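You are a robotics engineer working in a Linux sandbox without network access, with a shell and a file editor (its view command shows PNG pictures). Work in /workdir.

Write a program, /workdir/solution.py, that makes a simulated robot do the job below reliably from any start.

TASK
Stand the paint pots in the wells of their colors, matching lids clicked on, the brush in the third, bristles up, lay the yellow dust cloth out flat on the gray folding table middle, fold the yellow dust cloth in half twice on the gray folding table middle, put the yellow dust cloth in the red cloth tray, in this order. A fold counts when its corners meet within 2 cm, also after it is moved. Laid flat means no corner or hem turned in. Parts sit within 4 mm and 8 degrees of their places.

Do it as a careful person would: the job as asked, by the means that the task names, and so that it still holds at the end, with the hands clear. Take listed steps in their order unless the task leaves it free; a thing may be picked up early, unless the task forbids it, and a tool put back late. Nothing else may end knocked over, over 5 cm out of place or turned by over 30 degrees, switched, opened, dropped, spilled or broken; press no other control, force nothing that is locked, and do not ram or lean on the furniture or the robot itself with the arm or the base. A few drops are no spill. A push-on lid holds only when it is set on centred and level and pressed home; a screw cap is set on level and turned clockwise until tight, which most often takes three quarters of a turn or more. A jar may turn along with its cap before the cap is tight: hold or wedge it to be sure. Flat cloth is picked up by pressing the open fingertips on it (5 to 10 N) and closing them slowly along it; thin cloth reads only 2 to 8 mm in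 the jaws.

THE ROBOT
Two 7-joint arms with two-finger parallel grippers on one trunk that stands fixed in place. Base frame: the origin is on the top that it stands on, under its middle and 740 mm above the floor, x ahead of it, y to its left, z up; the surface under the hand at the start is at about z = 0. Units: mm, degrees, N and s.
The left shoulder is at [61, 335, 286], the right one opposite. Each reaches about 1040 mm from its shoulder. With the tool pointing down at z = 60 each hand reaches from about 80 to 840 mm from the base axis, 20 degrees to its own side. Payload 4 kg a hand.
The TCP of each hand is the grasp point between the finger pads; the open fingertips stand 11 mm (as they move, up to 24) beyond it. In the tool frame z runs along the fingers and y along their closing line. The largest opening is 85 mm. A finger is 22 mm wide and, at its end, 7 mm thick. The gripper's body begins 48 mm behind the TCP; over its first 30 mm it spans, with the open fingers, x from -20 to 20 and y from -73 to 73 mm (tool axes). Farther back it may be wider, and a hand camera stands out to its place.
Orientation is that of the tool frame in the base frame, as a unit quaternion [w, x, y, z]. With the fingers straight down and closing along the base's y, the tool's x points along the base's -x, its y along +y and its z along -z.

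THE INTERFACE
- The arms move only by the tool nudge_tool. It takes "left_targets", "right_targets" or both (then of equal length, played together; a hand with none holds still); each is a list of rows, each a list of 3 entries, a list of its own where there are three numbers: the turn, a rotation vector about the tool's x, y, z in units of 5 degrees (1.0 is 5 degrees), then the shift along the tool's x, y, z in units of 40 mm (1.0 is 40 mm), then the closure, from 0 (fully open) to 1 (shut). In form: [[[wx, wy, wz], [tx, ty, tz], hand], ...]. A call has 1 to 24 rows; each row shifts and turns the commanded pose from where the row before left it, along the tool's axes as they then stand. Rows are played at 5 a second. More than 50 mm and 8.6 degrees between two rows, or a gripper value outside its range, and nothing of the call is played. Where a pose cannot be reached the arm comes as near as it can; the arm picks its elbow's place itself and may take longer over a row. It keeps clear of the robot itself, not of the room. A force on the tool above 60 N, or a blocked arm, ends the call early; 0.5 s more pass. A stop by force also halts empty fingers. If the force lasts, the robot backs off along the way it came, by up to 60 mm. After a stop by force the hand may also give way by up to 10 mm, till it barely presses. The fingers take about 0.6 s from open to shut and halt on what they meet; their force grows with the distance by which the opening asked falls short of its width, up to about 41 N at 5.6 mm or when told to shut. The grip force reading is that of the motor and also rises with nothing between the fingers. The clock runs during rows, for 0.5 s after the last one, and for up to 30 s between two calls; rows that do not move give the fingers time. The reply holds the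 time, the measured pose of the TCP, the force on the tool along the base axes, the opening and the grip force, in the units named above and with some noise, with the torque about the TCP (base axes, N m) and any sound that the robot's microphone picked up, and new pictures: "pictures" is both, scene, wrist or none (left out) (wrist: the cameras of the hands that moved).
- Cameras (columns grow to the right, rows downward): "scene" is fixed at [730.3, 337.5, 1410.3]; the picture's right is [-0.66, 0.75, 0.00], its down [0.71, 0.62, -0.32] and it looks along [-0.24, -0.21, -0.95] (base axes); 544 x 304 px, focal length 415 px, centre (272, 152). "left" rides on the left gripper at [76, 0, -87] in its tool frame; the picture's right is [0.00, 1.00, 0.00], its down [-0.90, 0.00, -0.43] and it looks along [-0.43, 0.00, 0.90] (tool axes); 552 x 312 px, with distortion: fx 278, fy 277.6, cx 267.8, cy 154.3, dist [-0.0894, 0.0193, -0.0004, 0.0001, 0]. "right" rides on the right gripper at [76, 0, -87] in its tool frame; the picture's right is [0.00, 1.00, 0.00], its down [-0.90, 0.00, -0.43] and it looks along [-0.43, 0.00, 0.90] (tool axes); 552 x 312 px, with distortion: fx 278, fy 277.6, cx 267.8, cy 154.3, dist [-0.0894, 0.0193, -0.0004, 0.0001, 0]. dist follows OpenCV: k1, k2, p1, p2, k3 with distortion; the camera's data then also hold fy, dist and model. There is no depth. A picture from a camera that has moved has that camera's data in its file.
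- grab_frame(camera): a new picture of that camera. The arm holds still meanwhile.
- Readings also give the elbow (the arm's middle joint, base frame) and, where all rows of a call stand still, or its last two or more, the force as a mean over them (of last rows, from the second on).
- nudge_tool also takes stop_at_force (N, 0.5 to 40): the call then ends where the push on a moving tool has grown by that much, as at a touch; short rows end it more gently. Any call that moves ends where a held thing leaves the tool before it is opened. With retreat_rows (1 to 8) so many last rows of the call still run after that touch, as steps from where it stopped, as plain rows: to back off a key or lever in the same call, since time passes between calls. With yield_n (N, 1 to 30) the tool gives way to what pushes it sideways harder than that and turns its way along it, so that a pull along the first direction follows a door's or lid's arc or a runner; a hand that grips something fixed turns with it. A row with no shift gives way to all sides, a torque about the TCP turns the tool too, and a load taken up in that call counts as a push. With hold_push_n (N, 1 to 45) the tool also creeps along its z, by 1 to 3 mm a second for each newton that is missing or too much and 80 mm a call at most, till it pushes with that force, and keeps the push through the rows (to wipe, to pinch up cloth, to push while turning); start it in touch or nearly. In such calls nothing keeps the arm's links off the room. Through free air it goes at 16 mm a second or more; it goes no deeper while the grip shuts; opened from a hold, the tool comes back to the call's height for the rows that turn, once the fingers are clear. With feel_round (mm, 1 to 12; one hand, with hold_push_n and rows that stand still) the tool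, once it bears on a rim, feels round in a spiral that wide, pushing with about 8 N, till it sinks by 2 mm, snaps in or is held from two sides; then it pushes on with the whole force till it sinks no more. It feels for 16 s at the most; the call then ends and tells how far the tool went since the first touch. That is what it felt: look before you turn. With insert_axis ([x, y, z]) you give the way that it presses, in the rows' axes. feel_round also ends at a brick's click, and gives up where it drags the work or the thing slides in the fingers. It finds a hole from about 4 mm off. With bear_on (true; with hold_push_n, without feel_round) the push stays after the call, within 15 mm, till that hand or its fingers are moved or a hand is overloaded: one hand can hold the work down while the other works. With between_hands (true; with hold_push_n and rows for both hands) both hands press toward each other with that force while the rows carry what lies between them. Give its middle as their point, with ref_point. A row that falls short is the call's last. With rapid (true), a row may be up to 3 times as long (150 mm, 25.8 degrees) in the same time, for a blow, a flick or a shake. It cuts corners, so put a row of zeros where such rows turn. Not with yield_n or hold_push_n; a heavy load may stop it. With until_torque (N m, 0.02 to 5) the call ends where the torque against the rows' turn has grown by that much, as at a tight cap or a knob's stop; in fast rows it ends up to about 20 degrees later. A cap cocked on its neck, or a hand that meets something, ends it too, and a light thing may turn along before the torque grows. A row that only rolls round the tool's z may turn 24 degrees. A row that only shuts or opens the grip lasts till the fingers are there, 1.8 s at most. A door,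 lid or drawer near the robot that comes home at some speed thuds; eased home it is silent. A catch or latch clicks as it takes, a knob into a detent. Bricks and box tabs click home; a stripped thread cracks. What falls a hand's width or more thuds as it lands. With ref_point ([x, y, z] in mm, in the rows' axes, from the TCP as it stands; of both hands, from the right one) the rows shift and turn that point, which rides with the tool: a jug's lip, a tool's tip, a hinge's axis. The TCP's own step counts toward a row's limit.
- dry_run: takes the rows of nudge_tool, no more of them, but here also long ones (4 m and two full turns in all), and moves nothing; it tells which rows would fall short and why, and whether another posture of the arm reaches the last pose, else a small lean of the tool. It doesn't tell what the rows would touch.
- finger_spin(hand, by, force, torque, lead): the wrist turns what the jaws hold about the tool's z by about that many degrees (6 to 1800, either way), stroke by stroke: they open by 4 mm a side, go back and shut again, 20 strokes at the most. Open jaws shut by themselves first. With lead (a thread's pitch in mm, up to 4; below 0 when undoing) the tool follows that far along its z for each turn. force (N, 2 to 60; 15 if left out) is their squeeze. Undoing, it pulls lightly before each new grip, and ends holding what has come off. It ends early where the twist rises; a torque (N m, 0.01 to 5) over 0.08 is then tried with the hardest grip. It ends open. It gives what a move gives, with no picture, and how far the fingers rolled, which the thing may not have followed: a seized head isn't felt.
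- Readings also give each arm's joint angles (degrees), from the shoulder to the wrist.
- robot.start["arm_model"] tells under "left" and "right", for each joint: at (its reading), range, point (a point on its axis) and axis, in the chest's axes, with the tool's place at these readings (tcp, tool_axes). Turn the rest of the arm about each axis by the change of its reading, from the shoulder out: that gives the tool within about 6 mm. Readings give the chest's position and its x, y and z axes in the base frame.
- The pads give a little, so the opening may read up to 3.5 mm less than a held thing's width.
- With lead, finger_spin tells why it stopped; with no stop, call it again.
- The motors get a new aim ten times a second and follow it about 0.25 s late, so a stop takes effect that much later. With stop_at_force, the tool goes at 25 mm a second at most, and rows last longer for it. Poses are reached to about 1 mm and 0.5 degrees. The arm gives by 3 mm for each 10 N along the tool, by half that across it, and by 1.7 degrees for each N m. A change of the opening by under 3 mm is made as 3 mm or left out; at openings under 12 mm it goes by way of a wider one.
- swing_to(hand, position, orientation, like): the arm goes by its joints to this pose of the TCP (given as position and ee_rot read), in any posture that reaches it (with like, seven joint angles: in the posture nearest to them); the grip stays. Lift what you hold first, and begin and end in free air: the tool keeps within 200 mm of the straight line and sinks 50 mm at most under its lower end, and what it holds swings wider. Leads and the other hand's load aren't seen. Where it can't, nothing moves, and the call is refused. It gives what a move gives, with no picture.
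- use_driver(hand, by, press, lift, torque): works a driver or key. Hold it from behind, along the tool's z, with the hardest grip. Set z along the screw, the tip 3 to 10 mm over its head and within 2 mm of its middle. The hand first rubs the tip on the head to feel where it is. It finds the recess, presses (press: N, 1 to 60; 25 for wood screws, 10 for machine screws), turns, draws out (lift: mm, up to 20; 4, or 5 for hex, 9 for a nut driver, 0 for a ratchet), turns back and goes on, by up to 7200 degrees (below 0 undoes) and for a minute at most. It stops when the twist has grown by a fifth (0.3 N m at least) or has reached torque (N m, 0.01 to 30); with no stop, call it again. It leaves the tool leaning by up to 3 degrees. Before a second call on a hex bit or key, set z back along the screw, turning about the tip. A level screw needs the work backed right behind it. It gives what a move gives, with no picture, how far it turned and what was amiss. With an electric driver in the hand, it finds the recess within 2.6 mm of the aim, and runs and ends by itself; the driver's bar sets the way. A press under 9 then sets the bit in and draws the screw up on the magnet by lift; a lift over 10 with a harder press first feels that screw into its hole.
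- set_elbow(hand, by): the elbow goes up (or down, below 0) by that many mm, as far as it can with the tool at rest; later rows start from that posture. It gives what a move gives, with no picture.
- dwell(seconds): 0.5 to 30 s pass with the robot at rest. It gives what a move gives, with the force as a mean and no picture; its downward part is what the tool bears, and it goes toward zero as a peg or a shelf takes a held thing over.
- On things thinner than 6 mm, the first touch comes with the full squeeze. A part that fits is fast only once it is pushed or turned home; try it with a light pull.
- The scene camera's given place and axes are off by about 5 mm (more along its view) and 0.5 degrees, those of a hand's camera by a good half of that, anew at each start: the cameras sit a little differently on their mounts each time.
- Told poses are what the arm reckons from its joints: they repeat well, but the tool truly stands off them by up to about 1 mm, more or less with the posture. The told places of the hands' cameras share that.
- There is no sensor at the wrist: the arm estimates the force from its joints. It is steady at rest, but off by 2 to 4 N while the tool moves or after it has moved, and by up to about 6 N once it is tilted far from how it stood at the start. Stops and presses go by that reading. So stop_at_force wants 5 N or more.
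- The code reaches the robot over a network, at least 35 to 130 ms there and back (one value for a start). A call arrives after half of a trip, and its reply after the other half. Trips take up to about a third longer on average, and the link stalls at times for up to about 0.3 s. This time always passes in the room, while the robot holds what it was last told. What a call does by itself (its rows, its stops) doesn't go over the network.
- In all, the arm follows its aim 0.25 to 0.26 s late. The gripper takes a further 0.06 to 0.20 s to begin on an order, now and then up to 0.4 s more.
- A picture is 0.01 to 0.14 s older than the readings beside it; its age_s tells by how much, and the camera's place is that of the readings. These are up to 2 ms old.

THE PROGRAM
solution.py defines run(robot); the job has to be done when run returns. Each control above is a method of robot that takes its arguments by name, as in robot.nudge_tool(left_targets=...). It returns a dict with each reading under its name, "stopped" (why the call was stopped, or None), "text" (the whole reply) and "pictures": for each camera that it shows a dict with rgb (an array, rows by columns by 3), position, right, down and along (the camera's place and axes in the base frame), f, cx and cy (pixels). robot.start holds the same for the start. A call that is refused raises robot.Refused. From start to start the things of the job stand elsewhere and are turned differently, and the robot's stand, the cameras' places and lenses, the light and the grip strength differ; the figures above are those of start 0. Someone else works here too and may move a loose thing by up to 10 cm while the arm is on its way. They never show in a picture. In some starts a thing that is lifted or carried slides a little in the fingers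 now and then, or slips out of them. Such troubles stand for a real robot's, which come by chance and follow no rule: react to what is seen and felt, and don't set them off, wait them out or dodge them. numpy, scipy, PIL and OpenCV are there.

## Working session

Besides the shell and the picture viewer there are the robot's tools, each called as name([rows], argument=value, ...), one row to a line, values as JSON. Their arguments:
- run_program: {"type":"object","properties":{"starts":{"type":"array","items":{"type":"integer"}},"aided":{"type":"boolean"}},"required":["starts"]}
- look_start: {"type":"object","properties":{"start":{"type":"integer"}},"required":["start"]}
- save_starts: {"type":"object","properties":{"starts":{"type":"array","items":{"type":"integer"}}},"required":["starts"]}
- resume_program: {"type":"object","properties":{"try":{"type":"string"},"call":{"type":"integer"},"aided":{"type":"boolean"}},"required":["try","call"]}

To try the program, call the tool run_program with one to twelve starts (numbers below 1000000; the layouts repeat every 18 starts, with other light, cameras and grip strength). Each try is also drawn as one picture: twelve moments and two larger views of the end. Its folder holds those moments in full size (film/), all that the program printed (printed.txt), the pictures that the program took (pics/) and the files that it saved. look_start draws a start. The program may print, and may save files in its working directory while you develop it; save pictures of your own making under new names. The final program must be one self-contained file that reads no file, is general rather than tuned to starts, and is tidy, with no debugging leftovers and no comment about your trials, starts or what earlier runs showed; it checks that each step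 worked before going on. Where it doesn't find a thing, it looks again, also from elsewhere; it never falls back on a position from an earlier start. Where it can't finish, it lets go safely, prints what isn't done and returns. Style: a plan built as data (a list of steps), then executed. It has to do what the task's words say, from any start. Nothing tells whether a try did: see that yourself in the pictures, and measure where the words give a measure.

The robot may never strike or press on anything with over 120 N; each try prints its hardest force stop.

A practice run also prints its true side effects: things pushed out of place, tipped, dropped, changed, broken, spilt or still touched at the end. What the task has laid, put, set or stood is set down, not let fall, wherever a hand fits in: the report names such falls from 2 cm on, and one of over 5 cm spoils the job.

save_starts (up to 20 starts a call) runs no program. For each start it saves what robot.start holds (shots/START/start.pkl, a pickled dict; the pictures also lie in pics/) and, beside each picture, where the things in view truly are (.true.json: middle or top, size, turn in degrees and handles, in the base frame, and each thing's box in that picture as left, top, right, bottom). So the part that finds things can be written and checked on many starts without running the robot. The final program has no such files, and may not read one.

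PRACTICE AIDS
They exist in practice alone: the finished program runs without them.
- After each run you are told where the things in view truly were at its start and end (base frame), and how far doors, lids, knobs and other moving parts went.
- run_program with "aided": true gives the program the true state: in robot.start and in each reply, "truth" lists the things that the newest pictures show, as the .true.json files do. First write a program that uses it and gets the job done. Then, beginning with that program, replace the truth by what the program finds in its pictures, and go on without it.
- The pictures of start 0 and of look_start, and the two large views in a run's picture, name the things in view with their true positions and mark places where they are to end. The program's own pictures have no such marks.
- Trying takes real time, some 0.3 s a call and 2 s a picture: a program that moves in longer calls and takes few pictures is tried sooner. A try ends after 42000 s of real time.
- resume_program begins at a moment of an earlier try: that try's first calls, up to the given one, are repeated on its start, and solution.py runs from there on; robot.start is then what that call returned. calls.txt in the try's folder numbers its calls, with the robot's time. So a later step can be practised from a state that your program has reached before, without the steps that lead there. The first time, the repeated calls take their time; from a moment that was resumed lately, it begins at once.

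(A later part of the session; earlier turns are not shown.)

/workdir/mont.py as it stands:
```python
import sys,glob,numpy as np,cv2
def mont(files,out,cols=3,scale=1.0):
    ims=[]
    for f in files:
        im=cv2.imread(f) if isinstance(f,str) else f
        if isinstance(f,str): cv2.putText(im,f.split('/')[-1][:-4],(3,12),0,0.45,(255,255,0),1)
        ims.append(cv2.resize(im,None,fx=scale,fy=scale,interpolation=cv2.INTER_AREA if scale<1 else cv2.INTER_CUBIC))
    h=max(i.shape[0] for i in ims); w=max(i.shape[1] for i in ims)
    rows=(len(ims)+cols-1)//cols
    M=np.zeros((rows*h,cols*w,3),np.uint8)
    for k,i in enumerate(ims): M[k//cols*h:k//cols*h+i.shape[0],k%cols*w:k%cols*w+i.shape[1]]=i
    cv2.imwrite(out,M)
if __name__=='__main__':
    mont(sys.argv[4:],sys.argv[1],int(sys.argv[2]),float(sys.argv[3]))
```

```bash
cd /workdir; cat show.py close.py raw.py; python3 show.py 013 fold1,fold2l,fold2 130 1 6 12 48 120 156 192 28
```

```text
import sys,glob,pickle,numpy as np,cv2
from mont import mont
def project(pic,P):
    R=np.array([pic['right'],pic['down'],pic['along']]); c=(np.asarray(P,float)-pic['position'])@R.T
    x=c[...,:2]/c[...,2:]
    if 'dist' in pic:
        k=pic['dist']; r2=(x**2).sum(-1,keepdims=True); x=x*(1+k[0]*r2+k[1]*r2**2)
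    return x*[pic['f'],pic.get('fy',pic['f'])]+[pic['cx'],pic['cy']]
def cloth_view(sh,label,half=220,res=1.25,centre=None):
    c=sh['truth'].get('yellow dust cloth')
    if centre is None: centre=c['centre'] if c else (220,60)
    g=np.arange(-half,half,res); X,Y=np.meshgrid(centre[0]-g,centre[1]-g,indexing='ij')
    uv=project(sh['pic'],np.dstack([X,Y,0*X])).astype('f4')
    im=cv2.remap(sh['pic']['rgb'][...,::-1].copy(),uv[...,0],uv[...,1],cv2.INTER_CUBIC)
    im=np.clip(im*1.4,0,255).astype('u1')
    if c:
        o=sh['pic']['position']
        for k,p in enumerate(c['own_corners']):
            p=np.array(p); p=o+(p-o)*o[2]/(o[2]-p[2])
            q=(int((centre[1]-p[1]+half)/res),int((centre[0]-p[0]+half)/res)); cv2.circle(im,q,2,(255,0,0),-1); cv2.putText(im,str(k),(q[0]+4,q[1]),0,.4,(255,255,255),1)
        label+=f" {c['lies_open']} top{c['top_z']:.0f}"
    cv2.putText(im,label,(3,12),0,.45,(255,255,0),1)
    return im
if __name__=='__main__':
    run,tags,half,res,cols=sys.argv[1],sys.argv[2].split(','),float(sys.argv[3]),float(sys.argv[4]),int(sys.argv[5])
    only=sys.argv[6:] 
    ims=[]
    for d in sorted(glob.glob(f'runs/{run}_start*'),key=lambda s:int(s.split('start')[1].split('_')[0])):
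        if only and d.split('start')[1] not in only: continue
        import os
        if not os.path.exists(d+'/shots.pkl'): continue
        for sh in pickle.load(open(d+'/shots.pkl','rb')):
            if sh['tag'] in tags and sh['camera']!='scene': ims.append(cloth_view(sh,d.split('start')[1]+' '+sh['tag'],half,res))
    mont(ims,'v/a.png',cols)
import sys,pickle,numpy as np,cv2
from mont import mont
run,tags,starts=sys.argv[1],sys.argv[2].split(','),sys.argv[3:]
ims=[]
for s in starts:
    S=pickle.load(open(f'runs/{run}_start{s}/shots.pkl','rb'))
    for t in tags:
        t,_,k=t.partition(':'); L=[sh for sh in S if sh['tag']==t]
        if len(L)<=int(k or 0): ims.append(np.zeros((9,9,3),'u1')); continue
        sh=L[int(k or 0)]; im=sh['pic']['rgb'][110:260,168:368,::-1]
        im=cv2.resize(np.clip(im*1.3,0,255).astype('u1'),None,fx=1.6,fy=1.6,interpolation=cv2.INTER_CUBIC)
        cv2.putText(im,f"{s} {t} {sh['camera'][0]} {sh['opening'].get(sh['camera'],0)}",(3,12),0,.45,(255,0,0),1); ims.append(im)
mont(ims,'v/a.png',6)
import sys,pickle,numpy as np,cv2
from mont import mont
run,tags,cols,scale,starts=sys.argv[1],sys.argv[2].split(','),int(sys.argv[3]),float(sys.argv[4]),sys.argv[5:]
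ims=[]
import glob
if not starts: starts=sorted([d.split('start')[1] for d in glob.glob(f'runs/{run}_start*')],key=lambda s:int(s.split('_')[0]))
for s in starts:
    S=pickle.load(open(f'runs/{run}_start{s}/shots.pkl','rb'))
    for t in tags:
        t,_,k=t.partition(':'); L=[sh for sh in S if sh['tag']==t]
        if len(L)<=int(k or 0): ims.append(np.zeros((9,9,3),'u1')); continue
        sh=L[int(k or 0)]; im=sh['pic']['rgb'][...,::-1]
        im=cv2.resize(np.clip(im*1.3,0,255).astype('u1'),None,fx=scale,fy=scale,interpolation=cv2.INTER_CUBIC if scale>1 else cv2.INTER_AREA)
        cv2.putText(im,f"{s} {t} {sh['camera'][0]} {sh['opening'].get(sh['camera'],0)}",(3,12),0,.45,(255,0,0),1); ims.append(im)
mont(ims,'v/a.png',cols)
```

```bash
cd /workdir; python3 show.py 013 fold2 130 0.9 6 12 48 120 156 192 28 ; cp v/a.png v/b.png; python3 raw.py 013 fold2l:0,fold2l:1,fold2h:0,fold2h:1,fold2o:0,fold2o:1 3 1.0 192 48
```

```text
(no output)
```

View /workdir/v/b.png

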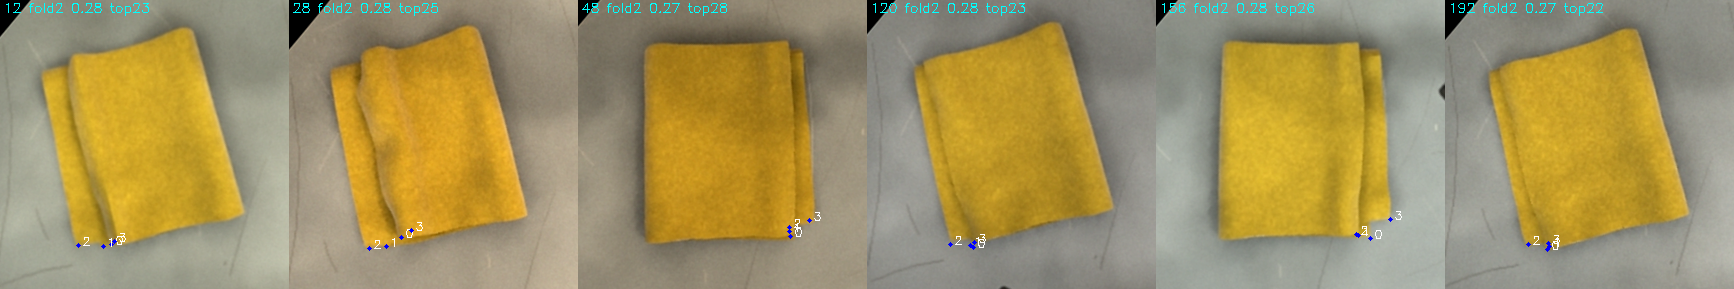

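View /workdir/v/a.png

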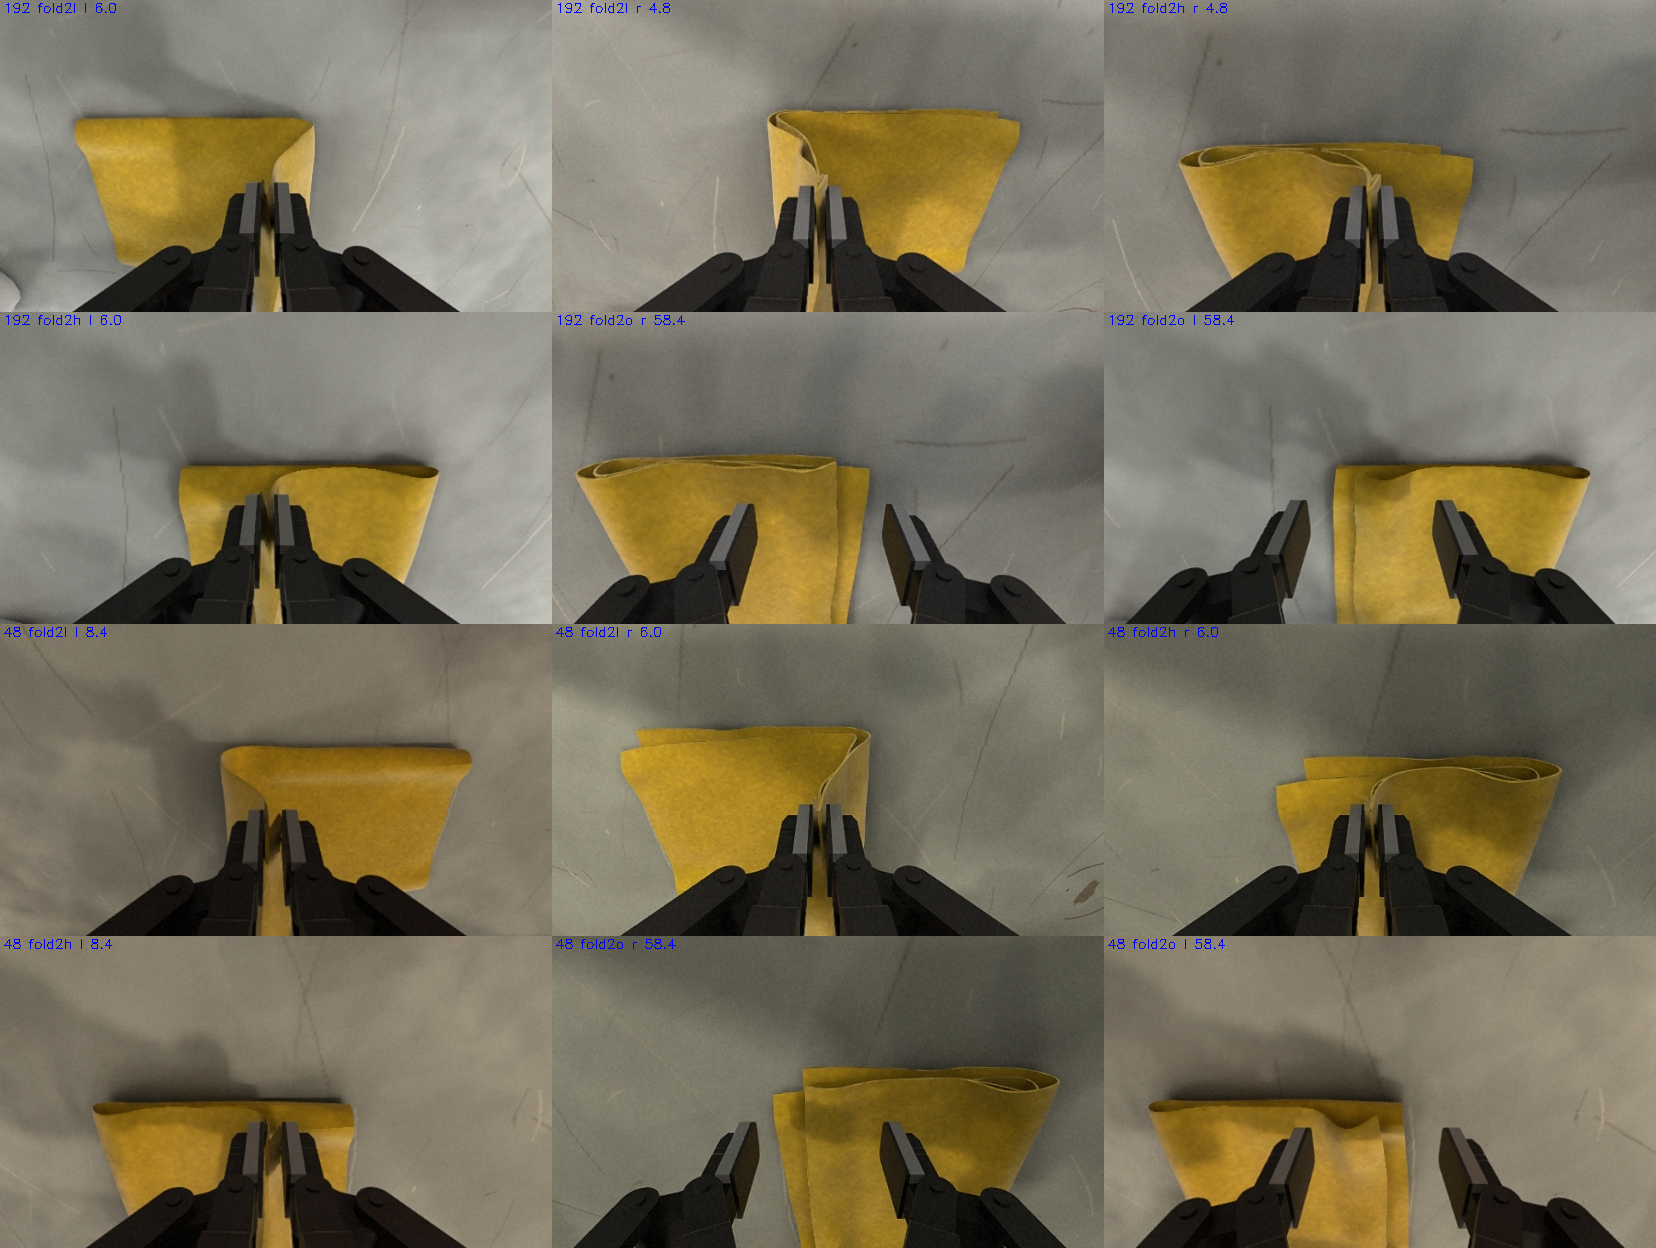

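```bash
cd /workdir; python3 raw.py 013 edge,trayb,trayc,hang:0,trayh,trayo,trayl,tray 4 0.8 192 12 156; grep -h "CLOTH" runs/013_start192/log.txt | tail -22 | cut -c1-150;  grep -h "CLOTH" runs/013_start12/log.txt | tail -22 | cut -c1-150; grep -h -E "CLOTH (flat1|pressed)" runs/013_start{12,64}/log.txt
```

```text
CLOTH fold1 [[206, 169, 5], [209, -105, 5], [210, -108, 4], [212, 166, 3]] open 0.51 top 14.0
CLOTH fold2c [[207, 130, 24], [209, -100, 5], [210, -103, 5], [211, 128, 20]] open 0.43 top 42.0
CLOTH fold2c [[207, 130, 24], [209, -100, 5], [210, -103, 5], [211, 128, 20]] open 0.43 top 42.0
CLOTH fold2l [[183, 20, 79], [151, 139, 1], [154, 158, 1], [186, 20, 73]] open 0.33 top 95.0
CLOTH fold2l [[183, 20, 79], [151, 139, 1], [154, 158, 1], [186, 20, 73]] open 0.33 top 95.0
CLOTH fold2h [[160, 107, 26], [151, 139, 1], [154, 158, 1], [164, 107, 21]] open 0.27 top 43.0
CLOTH fold2h [[160, 107, 26], [151, 139, 1], [154, 158, 1], [164, 107, 21]] open 0.27 top 43.0
CLOTH fold2o [[150, 139, 7], [151, 139, 1], [153, 158, 1], [155, 139, 5]] open 0.27 top 22.0
CLOTH fold2o [[150, 139, 7], [151, 139, 1], [153, 158, 1], [155, 139, 5]] open 0.27 top 22.0
CLOTH fold2 [[150, 139, 7], [151, 139, 1], [153, 158, 1], [155, 139, 5]] open 0.27 top 22.0
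CLOTH drag [[388, 536, 6], [389, 537, 1], [401, 551, 1], [391, 534, 5]] open 0.27 top 22.0
CLOTH drag [[399, 591, -2], [400, 587, -20], [412, 599, -20], [401, 589, -3]] open 0.27 top 22.0
CLOTH edge [[400, 584, -18], [400, 579, -29], [413, 585, -38], [402, 583, -19]] open 0.26 top 23.0
CLOTH traya [[400, 584, -18], [400, 579, -29], [413, 585, -38], [402, 583, -19]] open 0.26 top 23.0
CLOTH trayb [[400, 584, -18], [405, 571, -28], [417, 576, -40], [402, 582, -19]] open 0.26 top 23.0
CLOTH trayc [[402, 596, 11], [415, 558, -23], [423, 555, 2], [403, 593, 9]] open 0.26 top 22.0
CLOTH hang [[704, -87, 266], [703, -97, 213], [724, -98, 227], [704, -87, 263]] open 0.12 top 266.0
CLOTH hang [[704, -87, 266], [703, -97, 213], [724, -98, 227], [704, -87, 263]] open 0.12 top 266.0
CLOTH trayh [[509, -16, 46], [516, -13, 5], [524, -23, 8], [509, -15, 44]] open 0.25 top 46.0
CLOTH trayo [[505, -17, 47], [517, -11, 6], [528, -21, 13], [505, -17, 45]] open 0.25 top 47.0
CLOTH trayl [[492, -10, 22], [515, -7, 6], [492, 0, 5], [492, -9, 20]] open 0.27 top 29.0
CLOTH tray [[492, -10, 22], [515, -7, 6], [492, 0, 5], [492, -9, 20]] open 0.27 top 29.0
CLOTH fold1 [[208, 170, 5], [209, -104, 5], [211, -109, 4], [210, 166, 4]] open 0.51 top 13.0
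CLOTH fold2c [[208, 130, 24], [209, -101, 5], [210, -106, 4], [210, 129, 21]] open 0.44 top 41.0
CLOTH fold2c [[208, 130, 24], [209, -101, 5], [210, -106, 4], [210, 129, 21]] open 0.44 top 41.0
CLOTH fold2l [[183, 20, 78], [152, 139, 1], [153, 161, 1], [186, 20, 73]] open 0.33 top 94.0
CLOTH fold2l [[184, 19, 78], [152, 139, 1], [153, 161, 1], [186, 20, 73]] open 0.33 top 94.0
CLOTH fold2h [[161, 109, 16], [152, 139, 1], [153, 161, 1], [164, 109, 10]] open 0.28 top 32.0
CLOTH fold2h [[161, 109, 16], [152, 139, 1], [153, 161, 1], [164, 109, 10]] open 0.28 top 32.0
CLOTH fold2o [[156, 130, 9], [152, 139, 1], [153, 161, 1], [158, 128, 7]] open 0.28 top 23.0
CLOTH fold2o [[156, 130, 9], [152, 139, 1], [153, 161, 1], [158, 128, 7]] open 0.28 top 23.0
CLOTH fold2 [[156, 130, 9], [152, 139, 1], [153, 161, 1], [158, 128, 7]] open 0.28 top 23.0
CLOTH drag [[395, 570, 4], [394, 569, -6], [409, 584, -13], [396, 568, 3]] open 0.27 top 23.0
CLOTH drag [[404, 588, -2], [403, 586, -13], [417, 597, -22], [405, 585, -2]] open 0.27 top 25.0
CLOTH edge [[404, 584, -12], [402, 580, -23], [417, 589, -34], [405, 581, -13]] open 0.27 top 23.0
CLOTH traya [[404, 584, -12], [402, 580, -23], [417, 589, -34], [405, 581, -13]] open 0.27 top 23.0
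CLOTH trayb [[404, 584, -12], [403, 580, -23], [417, 588, -34], [405, 582, -12]] open 0.27 top 23.0
CLOTH trayc [[405, 588, 20], [411, 557, 4], [430, 560, 0], [407, 585, 16]] open 0.27 top 23.0
CLOTH hang [[704, -89, 265], [715, -105, 235], [723, -90, 230], [704, -91, 260]] open 0.12 top 265.0
CLOTH hang [[704, -89, 265], [715, -105, 235], [723, -90, 230], [704, -91, 260]] open 0.12 top 265.0
CLOTH trayh [[507, -16, 43], [513, -31, 14], [520, -16, 8], [505, -17, 40]] open 0.26 top 43.0
CLOTH trayo [[508, -18, 46], [512, -31, 13], [522, -11, 8], [507, -18, 44]] open 0.26 top 46.0
CLOTH trayl [[491, -11, 20], [491, -20, 5], [487, 3, 5], [490, -10, 18]] open 0.28 top 26.0
CLOTH tray [[491, -11, 20], [491, -20, 5], [487, 3, 5], [490, -10, 18]] open 0.28 top 26.0
CLOTH flat1 [[240, 300, 1], [54, 98, 1], [278, -118, 1], [469, 72, 2]] open 0.99 top 14.0
CLOTH pressed [[240, 300, 1], [54, 98, 1], [278, -118, 1], [473, 70, 1]] open 0.99 top 14.0
CLOTH flat1 [[245, 309, 1], [61, 107, 1], [283, -112, 1], [470, 78, 2]] open 0.97 top 14.0
CLOTH pressed [[245, 309, 1], [61, 107, 1], [283, -112, 1], [476, 74, 1]] open 0.98 top 13.0
```

View /workdir/v/a.png

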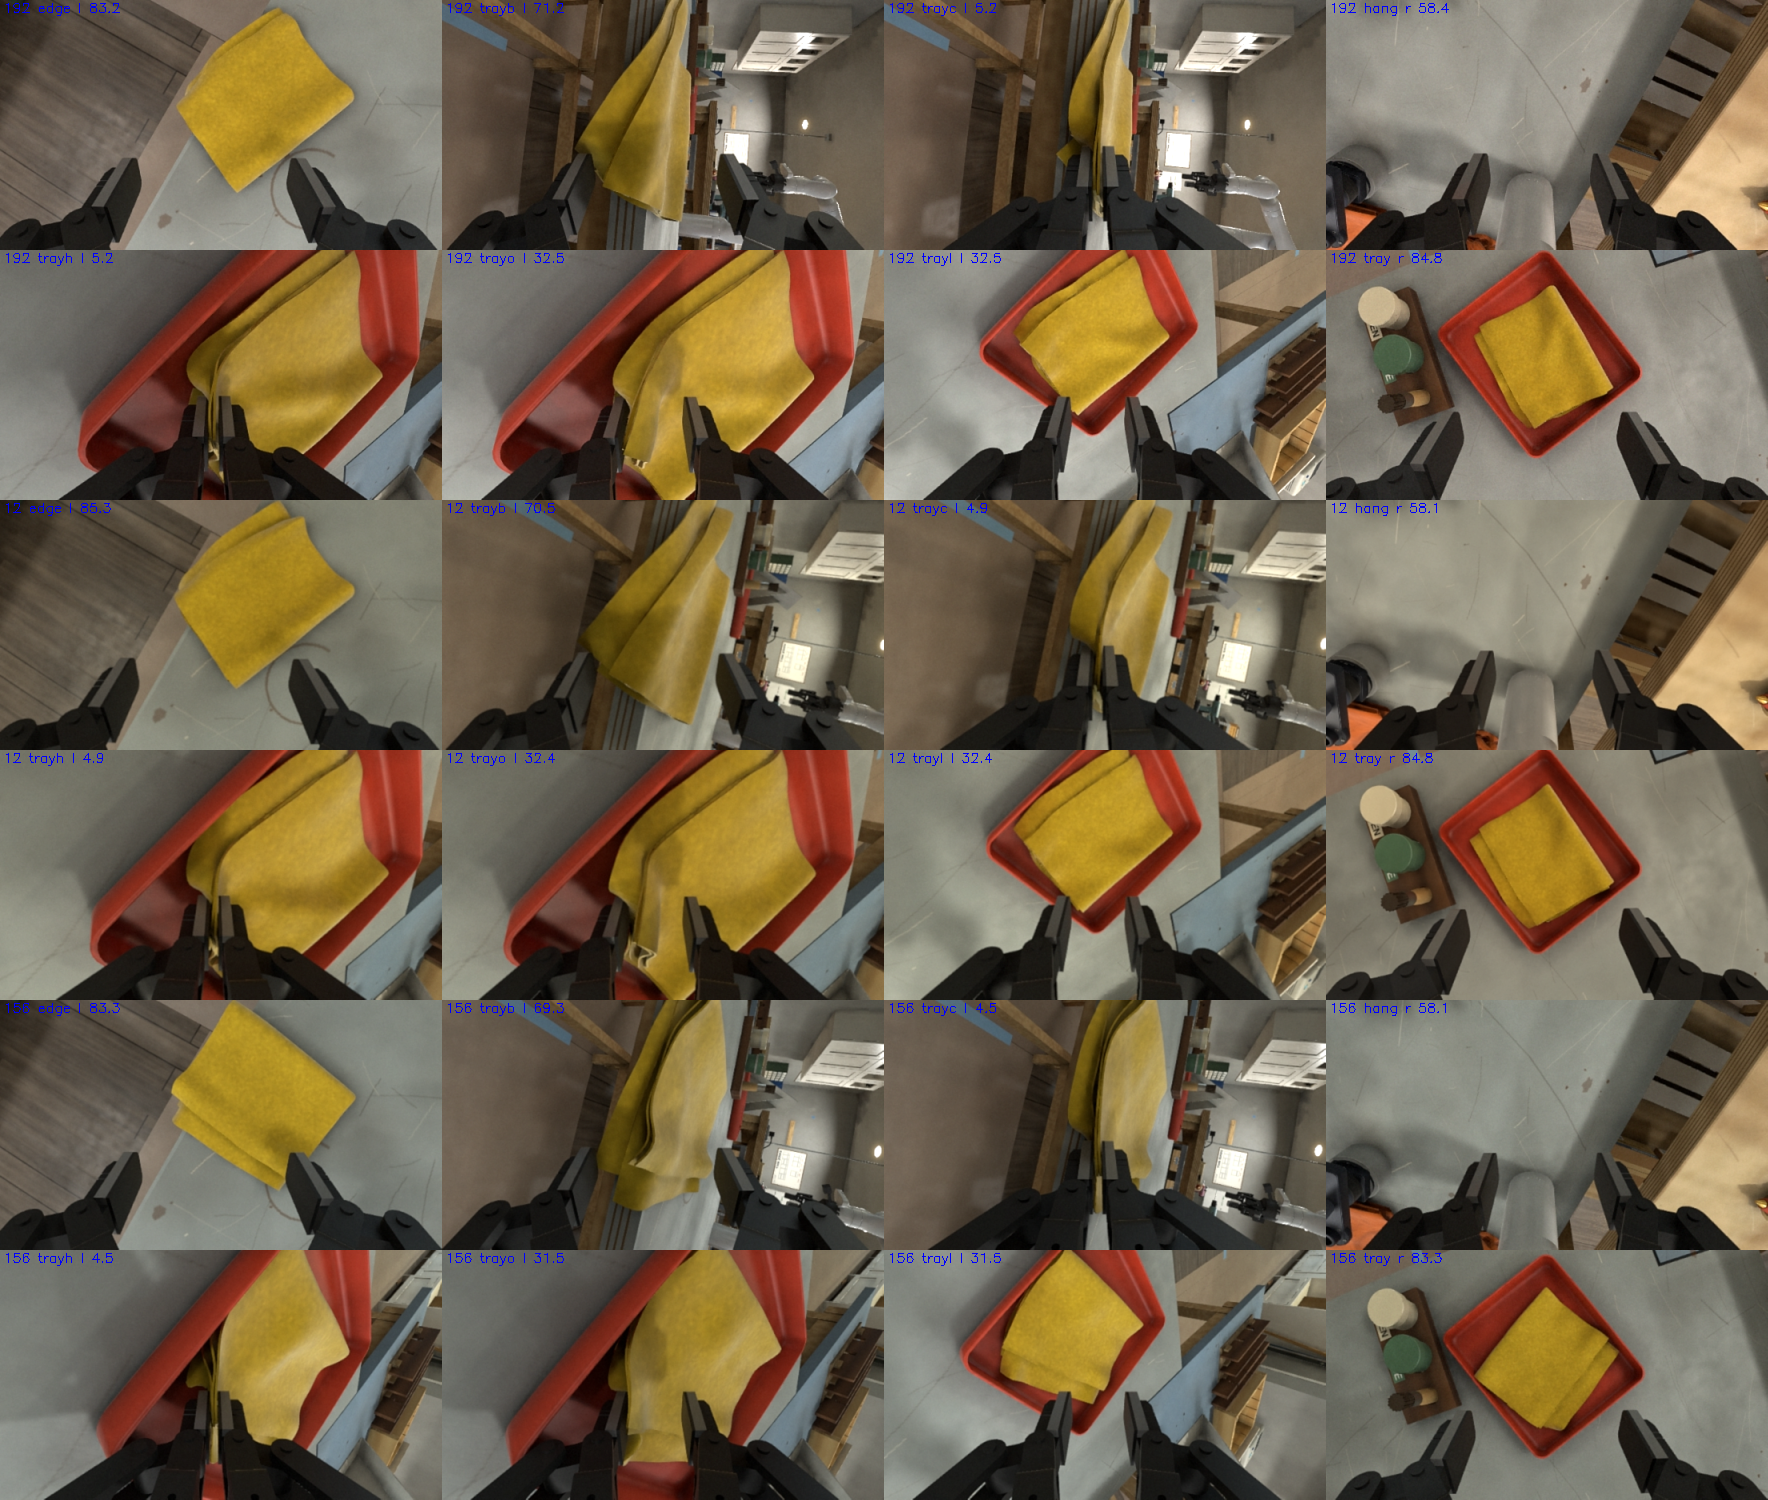

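```bash
cd /workdir; python3 - <<'E'
import pickle,numpy as np,cv2
from show import *
ims=[]
for s in (12,64):
    for sh in pickle.load(open(f'runs/013_start{s}/shots.pkl','rb')):
        if sh['tag'] in('flat1','pressed'):
            im=np.clip(sh['pic']['rgb'][...,::-1]*1.3,0,255).astype('u1'); ims.append(cv2.resize(im,None,fx=1.5,fy=1.5,interpolation=cv2.INTER_CUBIC))
mont(ims,'v/a.png',2)
E
for s in 12 28 48 46 84 64 120 138 156 174 192 210; do echo == $s $(grep -E "VARIANT" runs/012_start$s/log.txt | cut -c1-120);  grep -E "GRIP fold2|RES fold" runs/012_start$s/log.txt | cut -c1-150; done
```

```text
== 12 VARIANT 24 0 30 0
RES fold1 [ 4. -5.] [ 2. -5.]
GRIP fold2 [1.9, 2.4]
RES fold2 spread 176 along [  33.   36.   40. -110.] side [-32. -20. -19.  70.]
== 28 VARIANT 30 1 30 0
RES fold1 [ 4. -4.] [ 0. -4.]
GRIP fold2 [2.5, 2.5]
RES fold2 spread 189 along [  39.   36.   40. -116.] side [-28. -26. -27.  80.]
== 48 VARIANT 44 2 30 0
RES fold1 [ 3. -3.] [ 2. -3.]
GRIP fold2 [6.8, 8.4]
RES fold2 spread 112 along [ -2.  20.  20. -39.] side [-19. -24. -25.  69.]
== 46 VARIANT 24 3 30 1
RES fold1 [ 3. -2.] [ 1. -4.]
GRIP fold2 [1.9, 2.4]
RES fold2 spread 163 along [ 31.  31.  35. -98.] side [-26. -23. -23.  71.]
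== 84 VARIANT 30 0 30 1
RES fold1 [ 9. -5.] [ 1. -5.]
GRIP fold2 [2.0, 2.4]
RES fold2 spread 41 along [  8.   7.  13. -27.] side [-8.  5.  6. -3.]
== 64 VARIANT 44 1 30 1
RES fold1 [-6. -8.] [ 0. -9.]
GRIP fold2 [4.8, 2.3]
RES fold2 spread 59 along [ 24. -15. -11.   2.] side [ 23. -20. -24.  21.]
== 120 VARIANT 24 2 40 0
RES fold1 [ 4. -4.] [ 1. -5.]
GRIP fold2 [2.0, 2.9]
RES fold2 spread 176 along [  40.   34.   38. -112.] side [-21. -23. -23.  68.]
== 138 VARIANT 30 3 40 0
RES fold1 [ 4. -3.] [ 1. -4.]
GRIP fold2 [2.8, 2.4]
RES fold2 spread 195 along [  42.   32.   37. -111.] side [-29. -32. -31.  92.]
== 156 VARIANT 44 0 40 0
RES fold1 [ 4. -3.] [ 2. -3.]
GRIP fold2 [7.3, 8.8]
RES fold2 spread 18 along [  2.   3.   6. -11.] side [ 2. -3. -2.  3.]
== 174 VARIANT 24 1 40 1
RES fold1 [-4. -9.] [ 2. -9.]
GRIP fold2 [1.9, 1.9]
RES fold2 spread 196 along [  39.   33.   43. -115.] side [-26. -32. -30.  87.]
== 192 VARIANT 30 2 40 1
RES fold1 [ 5. -5.] [ 1. -4.]
GRIP fold2 [2.8, 2.4]
RES fold2 spread 188 along [  43.   33.   40. -115.] side [-26. -26. -24.  76.]
== 210 VARIANT 44 3 40 1
RES fold1 [ 8. -3.] [ 2. -2.]
GRIP fold2 [6.0, 6.8]
RES fold2 spread 16 along [ 7. -1.  2. -8.] side [-0. -3. -1.  4.]
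```

View /workdir/v/a.png

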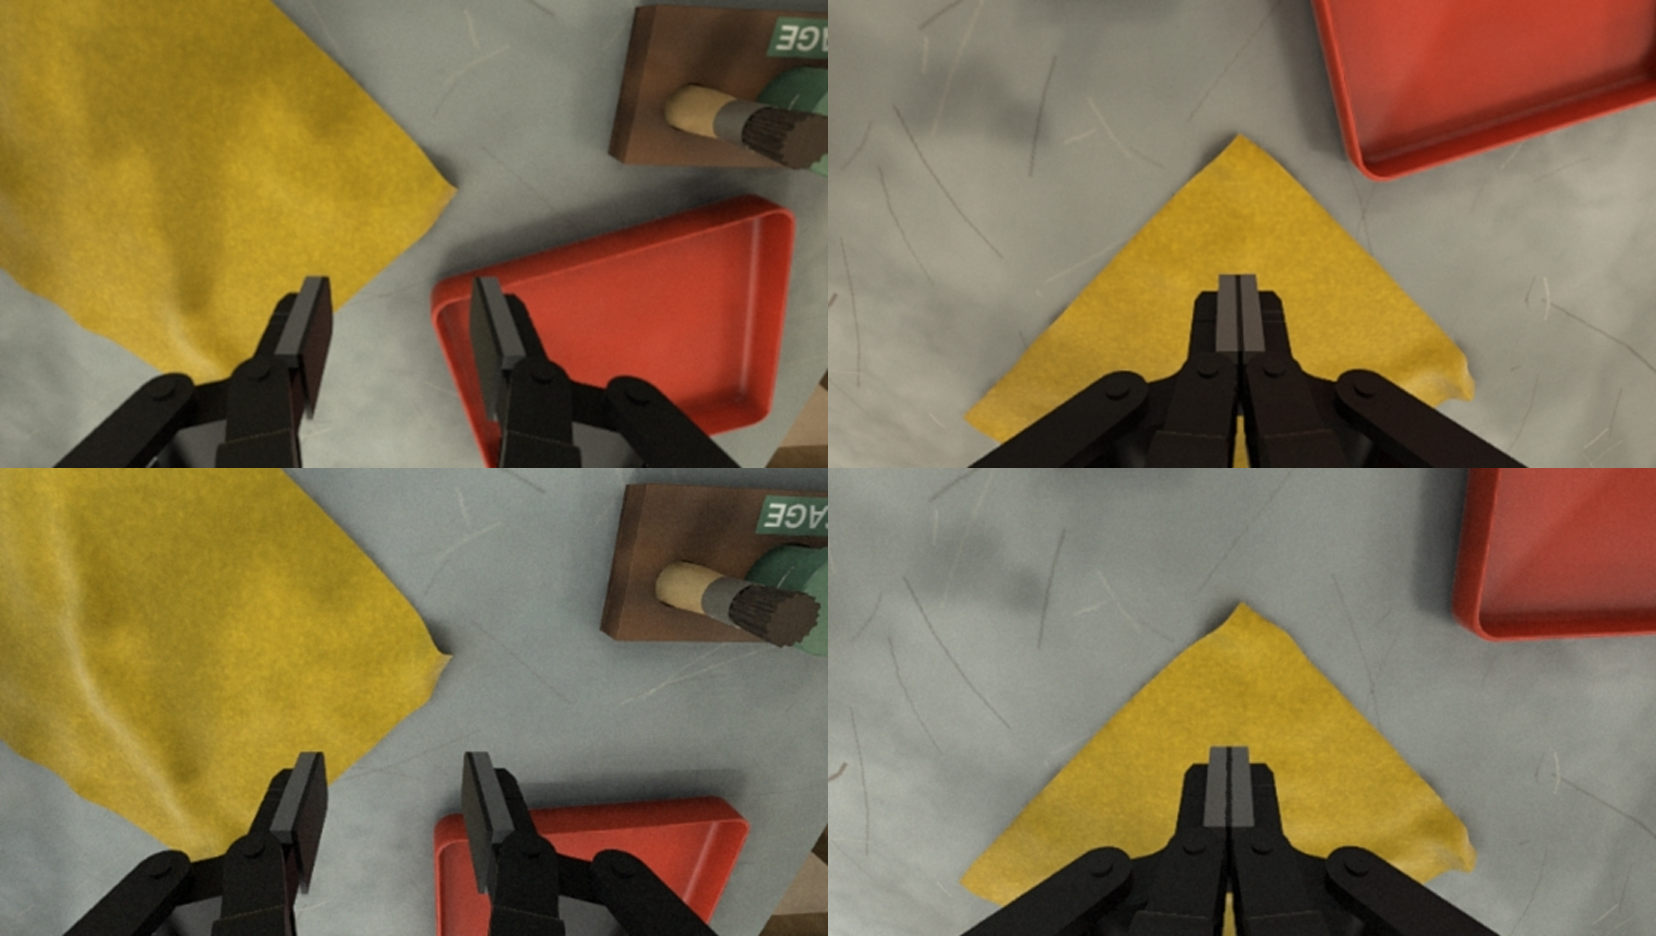

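```bash
cd /workdir; for s in 48 156 120; do echo == $s; grep -E "CLOTH (fold1|fold2c|fold2l|fold2h|fold2 )|PLAN fold2" runs/013_start$s/log.txt | uniq | cut -c1-260; done; python3 raw.py 013 fold2c:0,fold2c:1 4 0.8 12 48 156 192 28 138 210 64; sed -n 55,110p src/x5.py
```

```text
== 48
CLOTH fold1 [[205, 169, 6], [209, -105, 5], [210, -109, 4], [209, 165, 3]] open 0.51 top 14.0
PLAN fold2 1.6 cpu 0 [[208.0, 108.0], [372.0, 108.0], [372.0, -28.0], [208.0, -28.0]] e [0. 1.] {'right': [220.0, 17.0, 48.0, 180.0, 4.0, -0.0, 0.0], 'left': [360.0, 16.0, 48.0, 0.0, -4.0, 0.0, 0.0]}
CLOTH fold2c [[205, 167, 6], [210, -71, 32], [211, -69, 26], [208, 164, 4]] open 0.45 top 46.0
CLOTH fold2c [[205, 167, 6], [210, -71, 33], [211, -69, 26], [208, 164, 4]] open 0.45 top 46.0
CLOTH fold2l [[202, -29, 1], [209, 100, 82], [210, 100, 75], [218, -46, 2]] open 0.33 top 95.0
CLOTH fold2l [[202, -29, 1], [209, 100, 82], [210, 101, 75], [218, -46, 2]] open 0.33 top 95.0
CLOTH fold2h [[202, -29, 1], [210, 4, 30], [211, 5, 23], [219, -46, 2]] open 0.27 top 43.0
CLOTH fold2 [[202, -29, 1], [208, -27, 8], [211, -28, 5], [217, -46, 1]] open 0.27 top 28.0
== 156
CLOTH fold1 [[206, 169, 6], [210, -106, 6], [212, -109, 5], [208, 165, 4]] open 0.5 top 12.0
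PLAN fold2 1.6 cpu 0 [[208.0, 108.0], [372.0, 108.0], [372.0, -28.0], [208.0, -28.0]] e [0. 1.] {'right': [220.0, 17.0, 38.0, 180.0, 4.0, -0.0, 0.0], 'left': [360.0, 16.0, 38.0, 0.0, -4.0, 0.0, 0.0]}
CLOTH fold2c [[205, 168, 7], [211, -73, 32], [210, -71, 24], [207, 163, 5]] open 0.45 top 46.0
CLOTH fold2l [[199, -29, 1], [207, 99, 83], [207, 100, 75], [216, -46, 4]] open 0.35 top 96.0
CLOTH fold2l [[199, -29, 1], [207, 100, 83], [207, 100, 75], [216, -46, 4]] open 0.35 top 96.0
CLOTH fold2h [[199, -30, 1], [206, 3, 20], [207, 3, 12], [216, -47, 4]] open 0.28 top 33.0
CLOTH fold2 [[199, -30, 1], [204, -18, 14], [204, -17, 8], [216, -47, 4]] open 0.28 top 26.0
== 120
CLOTH fold1 [[207, 168, 6], [209, -106, 4], [211, -110, 3], [211, 164, 3]] open 0.51 top 14.0
PLAN fold2 2.5 cpu 0 [[347.0, 56.0], [188.0, 14.0], [153.0, 144.0], [312.0, 186.0]] e [ 0.3 -1. ] {'right': [177.0, 105.0, 48.0, 195.0, 4.0, 1.0, 0.0], 'left': [311.0, 141.0, 48.0, 15.0, -4.0, -1.0, 0.0]}
CLOTH fold2c [[207, 128, 26], [208, -104, 4], [211, -108, 3], [211, 127, 20]] open 0.45 top 43.0
CLOTH fold2l [[183, 20, 78], [152, 139, 1], [154, 158, 1], [187, 20, 72]] open 0.33 top 95.0
CLOTH fold2l [[183, 19, 78], [152, 139, 1], [154, 158, 1], [187, 20, 72]] open 0.33 top 95.0
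CLOTH fold2h [[161, 107, 26], [152, 139, 1], [154, 158, 1], [164, 108, 20]] open 0.27 top 43.0
CLOTH fold2 [[152, 136, 8], [152, 140, 1], [153, 158, 1], [156, 135, 6]] open 0.28 top 23.0
        b.travel({hand: view_pose(at + heading(yaw) * -30, 330, yaw), b.other(hand): b.rest_pose(b.other(hand))})
        return see(hand, tag)
    def take(taken, flights, tag, watch):
        H.pinch(taken, flights, lambda s: [truth(b, h.side, tag + s) for h in taken if watch]); log('GRIP', tag, [h.opening for h in taken])
    def do(holds, tag, watch=False, opening=44, **kw):
        plans = [(p, h) for h in holds for p in [H.plan(h, **kw)] if p]
        if not plans: log('NO PLAN', tag); return None
        (cost, taken, flights, shape), hold = min(plans, key=lambda p: p[0][0])
        log('PLAN', tag, round(cost, 1), 'cpu', 0, shape.round().tolist(), 'out', H.outside(shape).round(2), {h.side: w[-1].round().tolist() for h, (g, w) in taken.items()})
        take(taken, flights, tag, watch)
        H.fly(flights)
        if watch: [truth(b, h.side, tag + 'h') for h in taken]
        H.let_go(list(taken), opening)
        return shape
    def result(tag, C, f):
        D = C - C.mean(0)
        log('RES', tag, 'spread', round(max(apart(p, q) for p in C for q in C)), 'along', (D @ f).round(), 'side', (D @ across(f)).round())
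    def first(Q, m):
        return np.roll(Q, -int(np.argmin([apart((Q[i] + Q[(i + 1) % 4]) / 2, m) for i in range(4)])), 0)
    def to_tray(P):
        hold = crease_hold(P, d4, release=(20, -30)); rows, shapes = [], []
        for k in range(4):
            course = tray['yaw'] + 90 * k; centre = tc + heading(course) * (8, -2)[k % 2]
            rows.append((k % 2 * 0.5, *(centre + heading(course) * (67.5 - d4)), course)); shapes.append(rectangle(centre, course, 135, 165))
        D = hold.drop
        return hold, dict(landings=(np.array(rows), np.array(shapes)), profile=np.array([(0, D + 45), (40, D + 2), (D / 2 + 50, D / 2 + 4), (D + 16, 34), (D + 38, 4)]))
    lean = (40, 25, 40, 10)[rel]
    def second(S):
        options = []
        for Q in (np.roll(S, -i, 0) for i in range(4)):
            if apart(Q[0], Q[1]) < 220:
                o = turn_over(H, Q, d2, lean, 0); P = np.array([(Q[0] + Q[3]) / 2, (Q[1] + Q[2]) / 2, Q[2], Q[3]])
                if o[0] < 50: options.append((o[0] + (o[3][1] > 0) * 2, *o[1:], P))
        return min(options, key=lambda o: o[0]) if options else (100,)
    f1 = lambda Q: fold_hold(Q, longside(Q), 40, 12, release=(18, -35), bias=2, after=lambda Q: second(Q)[0])
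    b.travel({L: b.rest_pose(L), R: b.rest_pose(R)})
    def only(hold, centres, courses):
        length, width = hold.drop + hold.lead, hold.span + 2 * hold.lead
        return (np.array([(0, *(np.array(c) + heading(a) * (length / 2 - hold.lead)), a) for c in centres for a in courses]), np.array([rectangle(c, a, length, width) for c in centres for a in courses]))
    hold = corner_hold(C, 3, 2, 270, 330, 40, release=(18, 0), after=lambda Q: H.ease(f1(Q).grips))
    rows, shapes = H.landings(hold); k = abs(wrap(rows[:, 3], 180)) < 50
    shape = do([hold], 'drape1', landings=(rows[k], shapes[k]))
    C, Q = see(L, 'flat1')
    u = unit(C[3] + C[2] - C[0] - C[1]); F = np.array([C[0], C[1], C[1] + u * 329, C[0] + u * 329])
    if min(apart(C[0], C[3]), apart(C[1], C[2])) < 300: F = np.array([C[3] - u * 325, C[2] - u * 325, C[2] + u * 4, C[3] + u * 4])
    shape = do([f1(F)], 'fold1', landings=only(f1(F), [(290, 30), (290, 70)], [0]))
    if shape is None: return
    C, Q = see(L, 'fold1'); log('RES fold1', (C[3] - C[0]).round(), (C[2] - C[1]).round())
    K = [(C[0] + C[3]) / 2, (C[1] + C[2]) / 2]; w = unit(across(K[1] - K[0])); w *= np.sign((Q.mean(0) - K[0]) @ w)
    depth = min(166, ((Q - K[0]) @ w).max())
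    o = second(np.array([K[0], K[0] + w * depth, K[1] + w * depth, K[1]]))
    if o[0] >= 100: log('NO PLAN fold2'); return
    c, taken, fl, e, P = o; hands = list(taken)
    log('PLAN', 'fold2', round(c, 1), 'cpu', 0, P.round().tolist(), 'e', e, {h.side: k[-2].round().tolist() for h, k in fl.items()})
    take(taken, fl, 'fold2', True)
    b.play(Path(*hands).through([fl[h][1:5] for h in hands], 110).through([fl[h][5:7] for h in hands], 70).wait(1)); [truth(b, h.side, 'fold2h') for h in hands]
```

```bash
cd /workdir; python3 close.py 013 fold2c:0,fold2c:1 12 48 156 192 120 84 28 138 210 64 46
```

```text
(no output)
```

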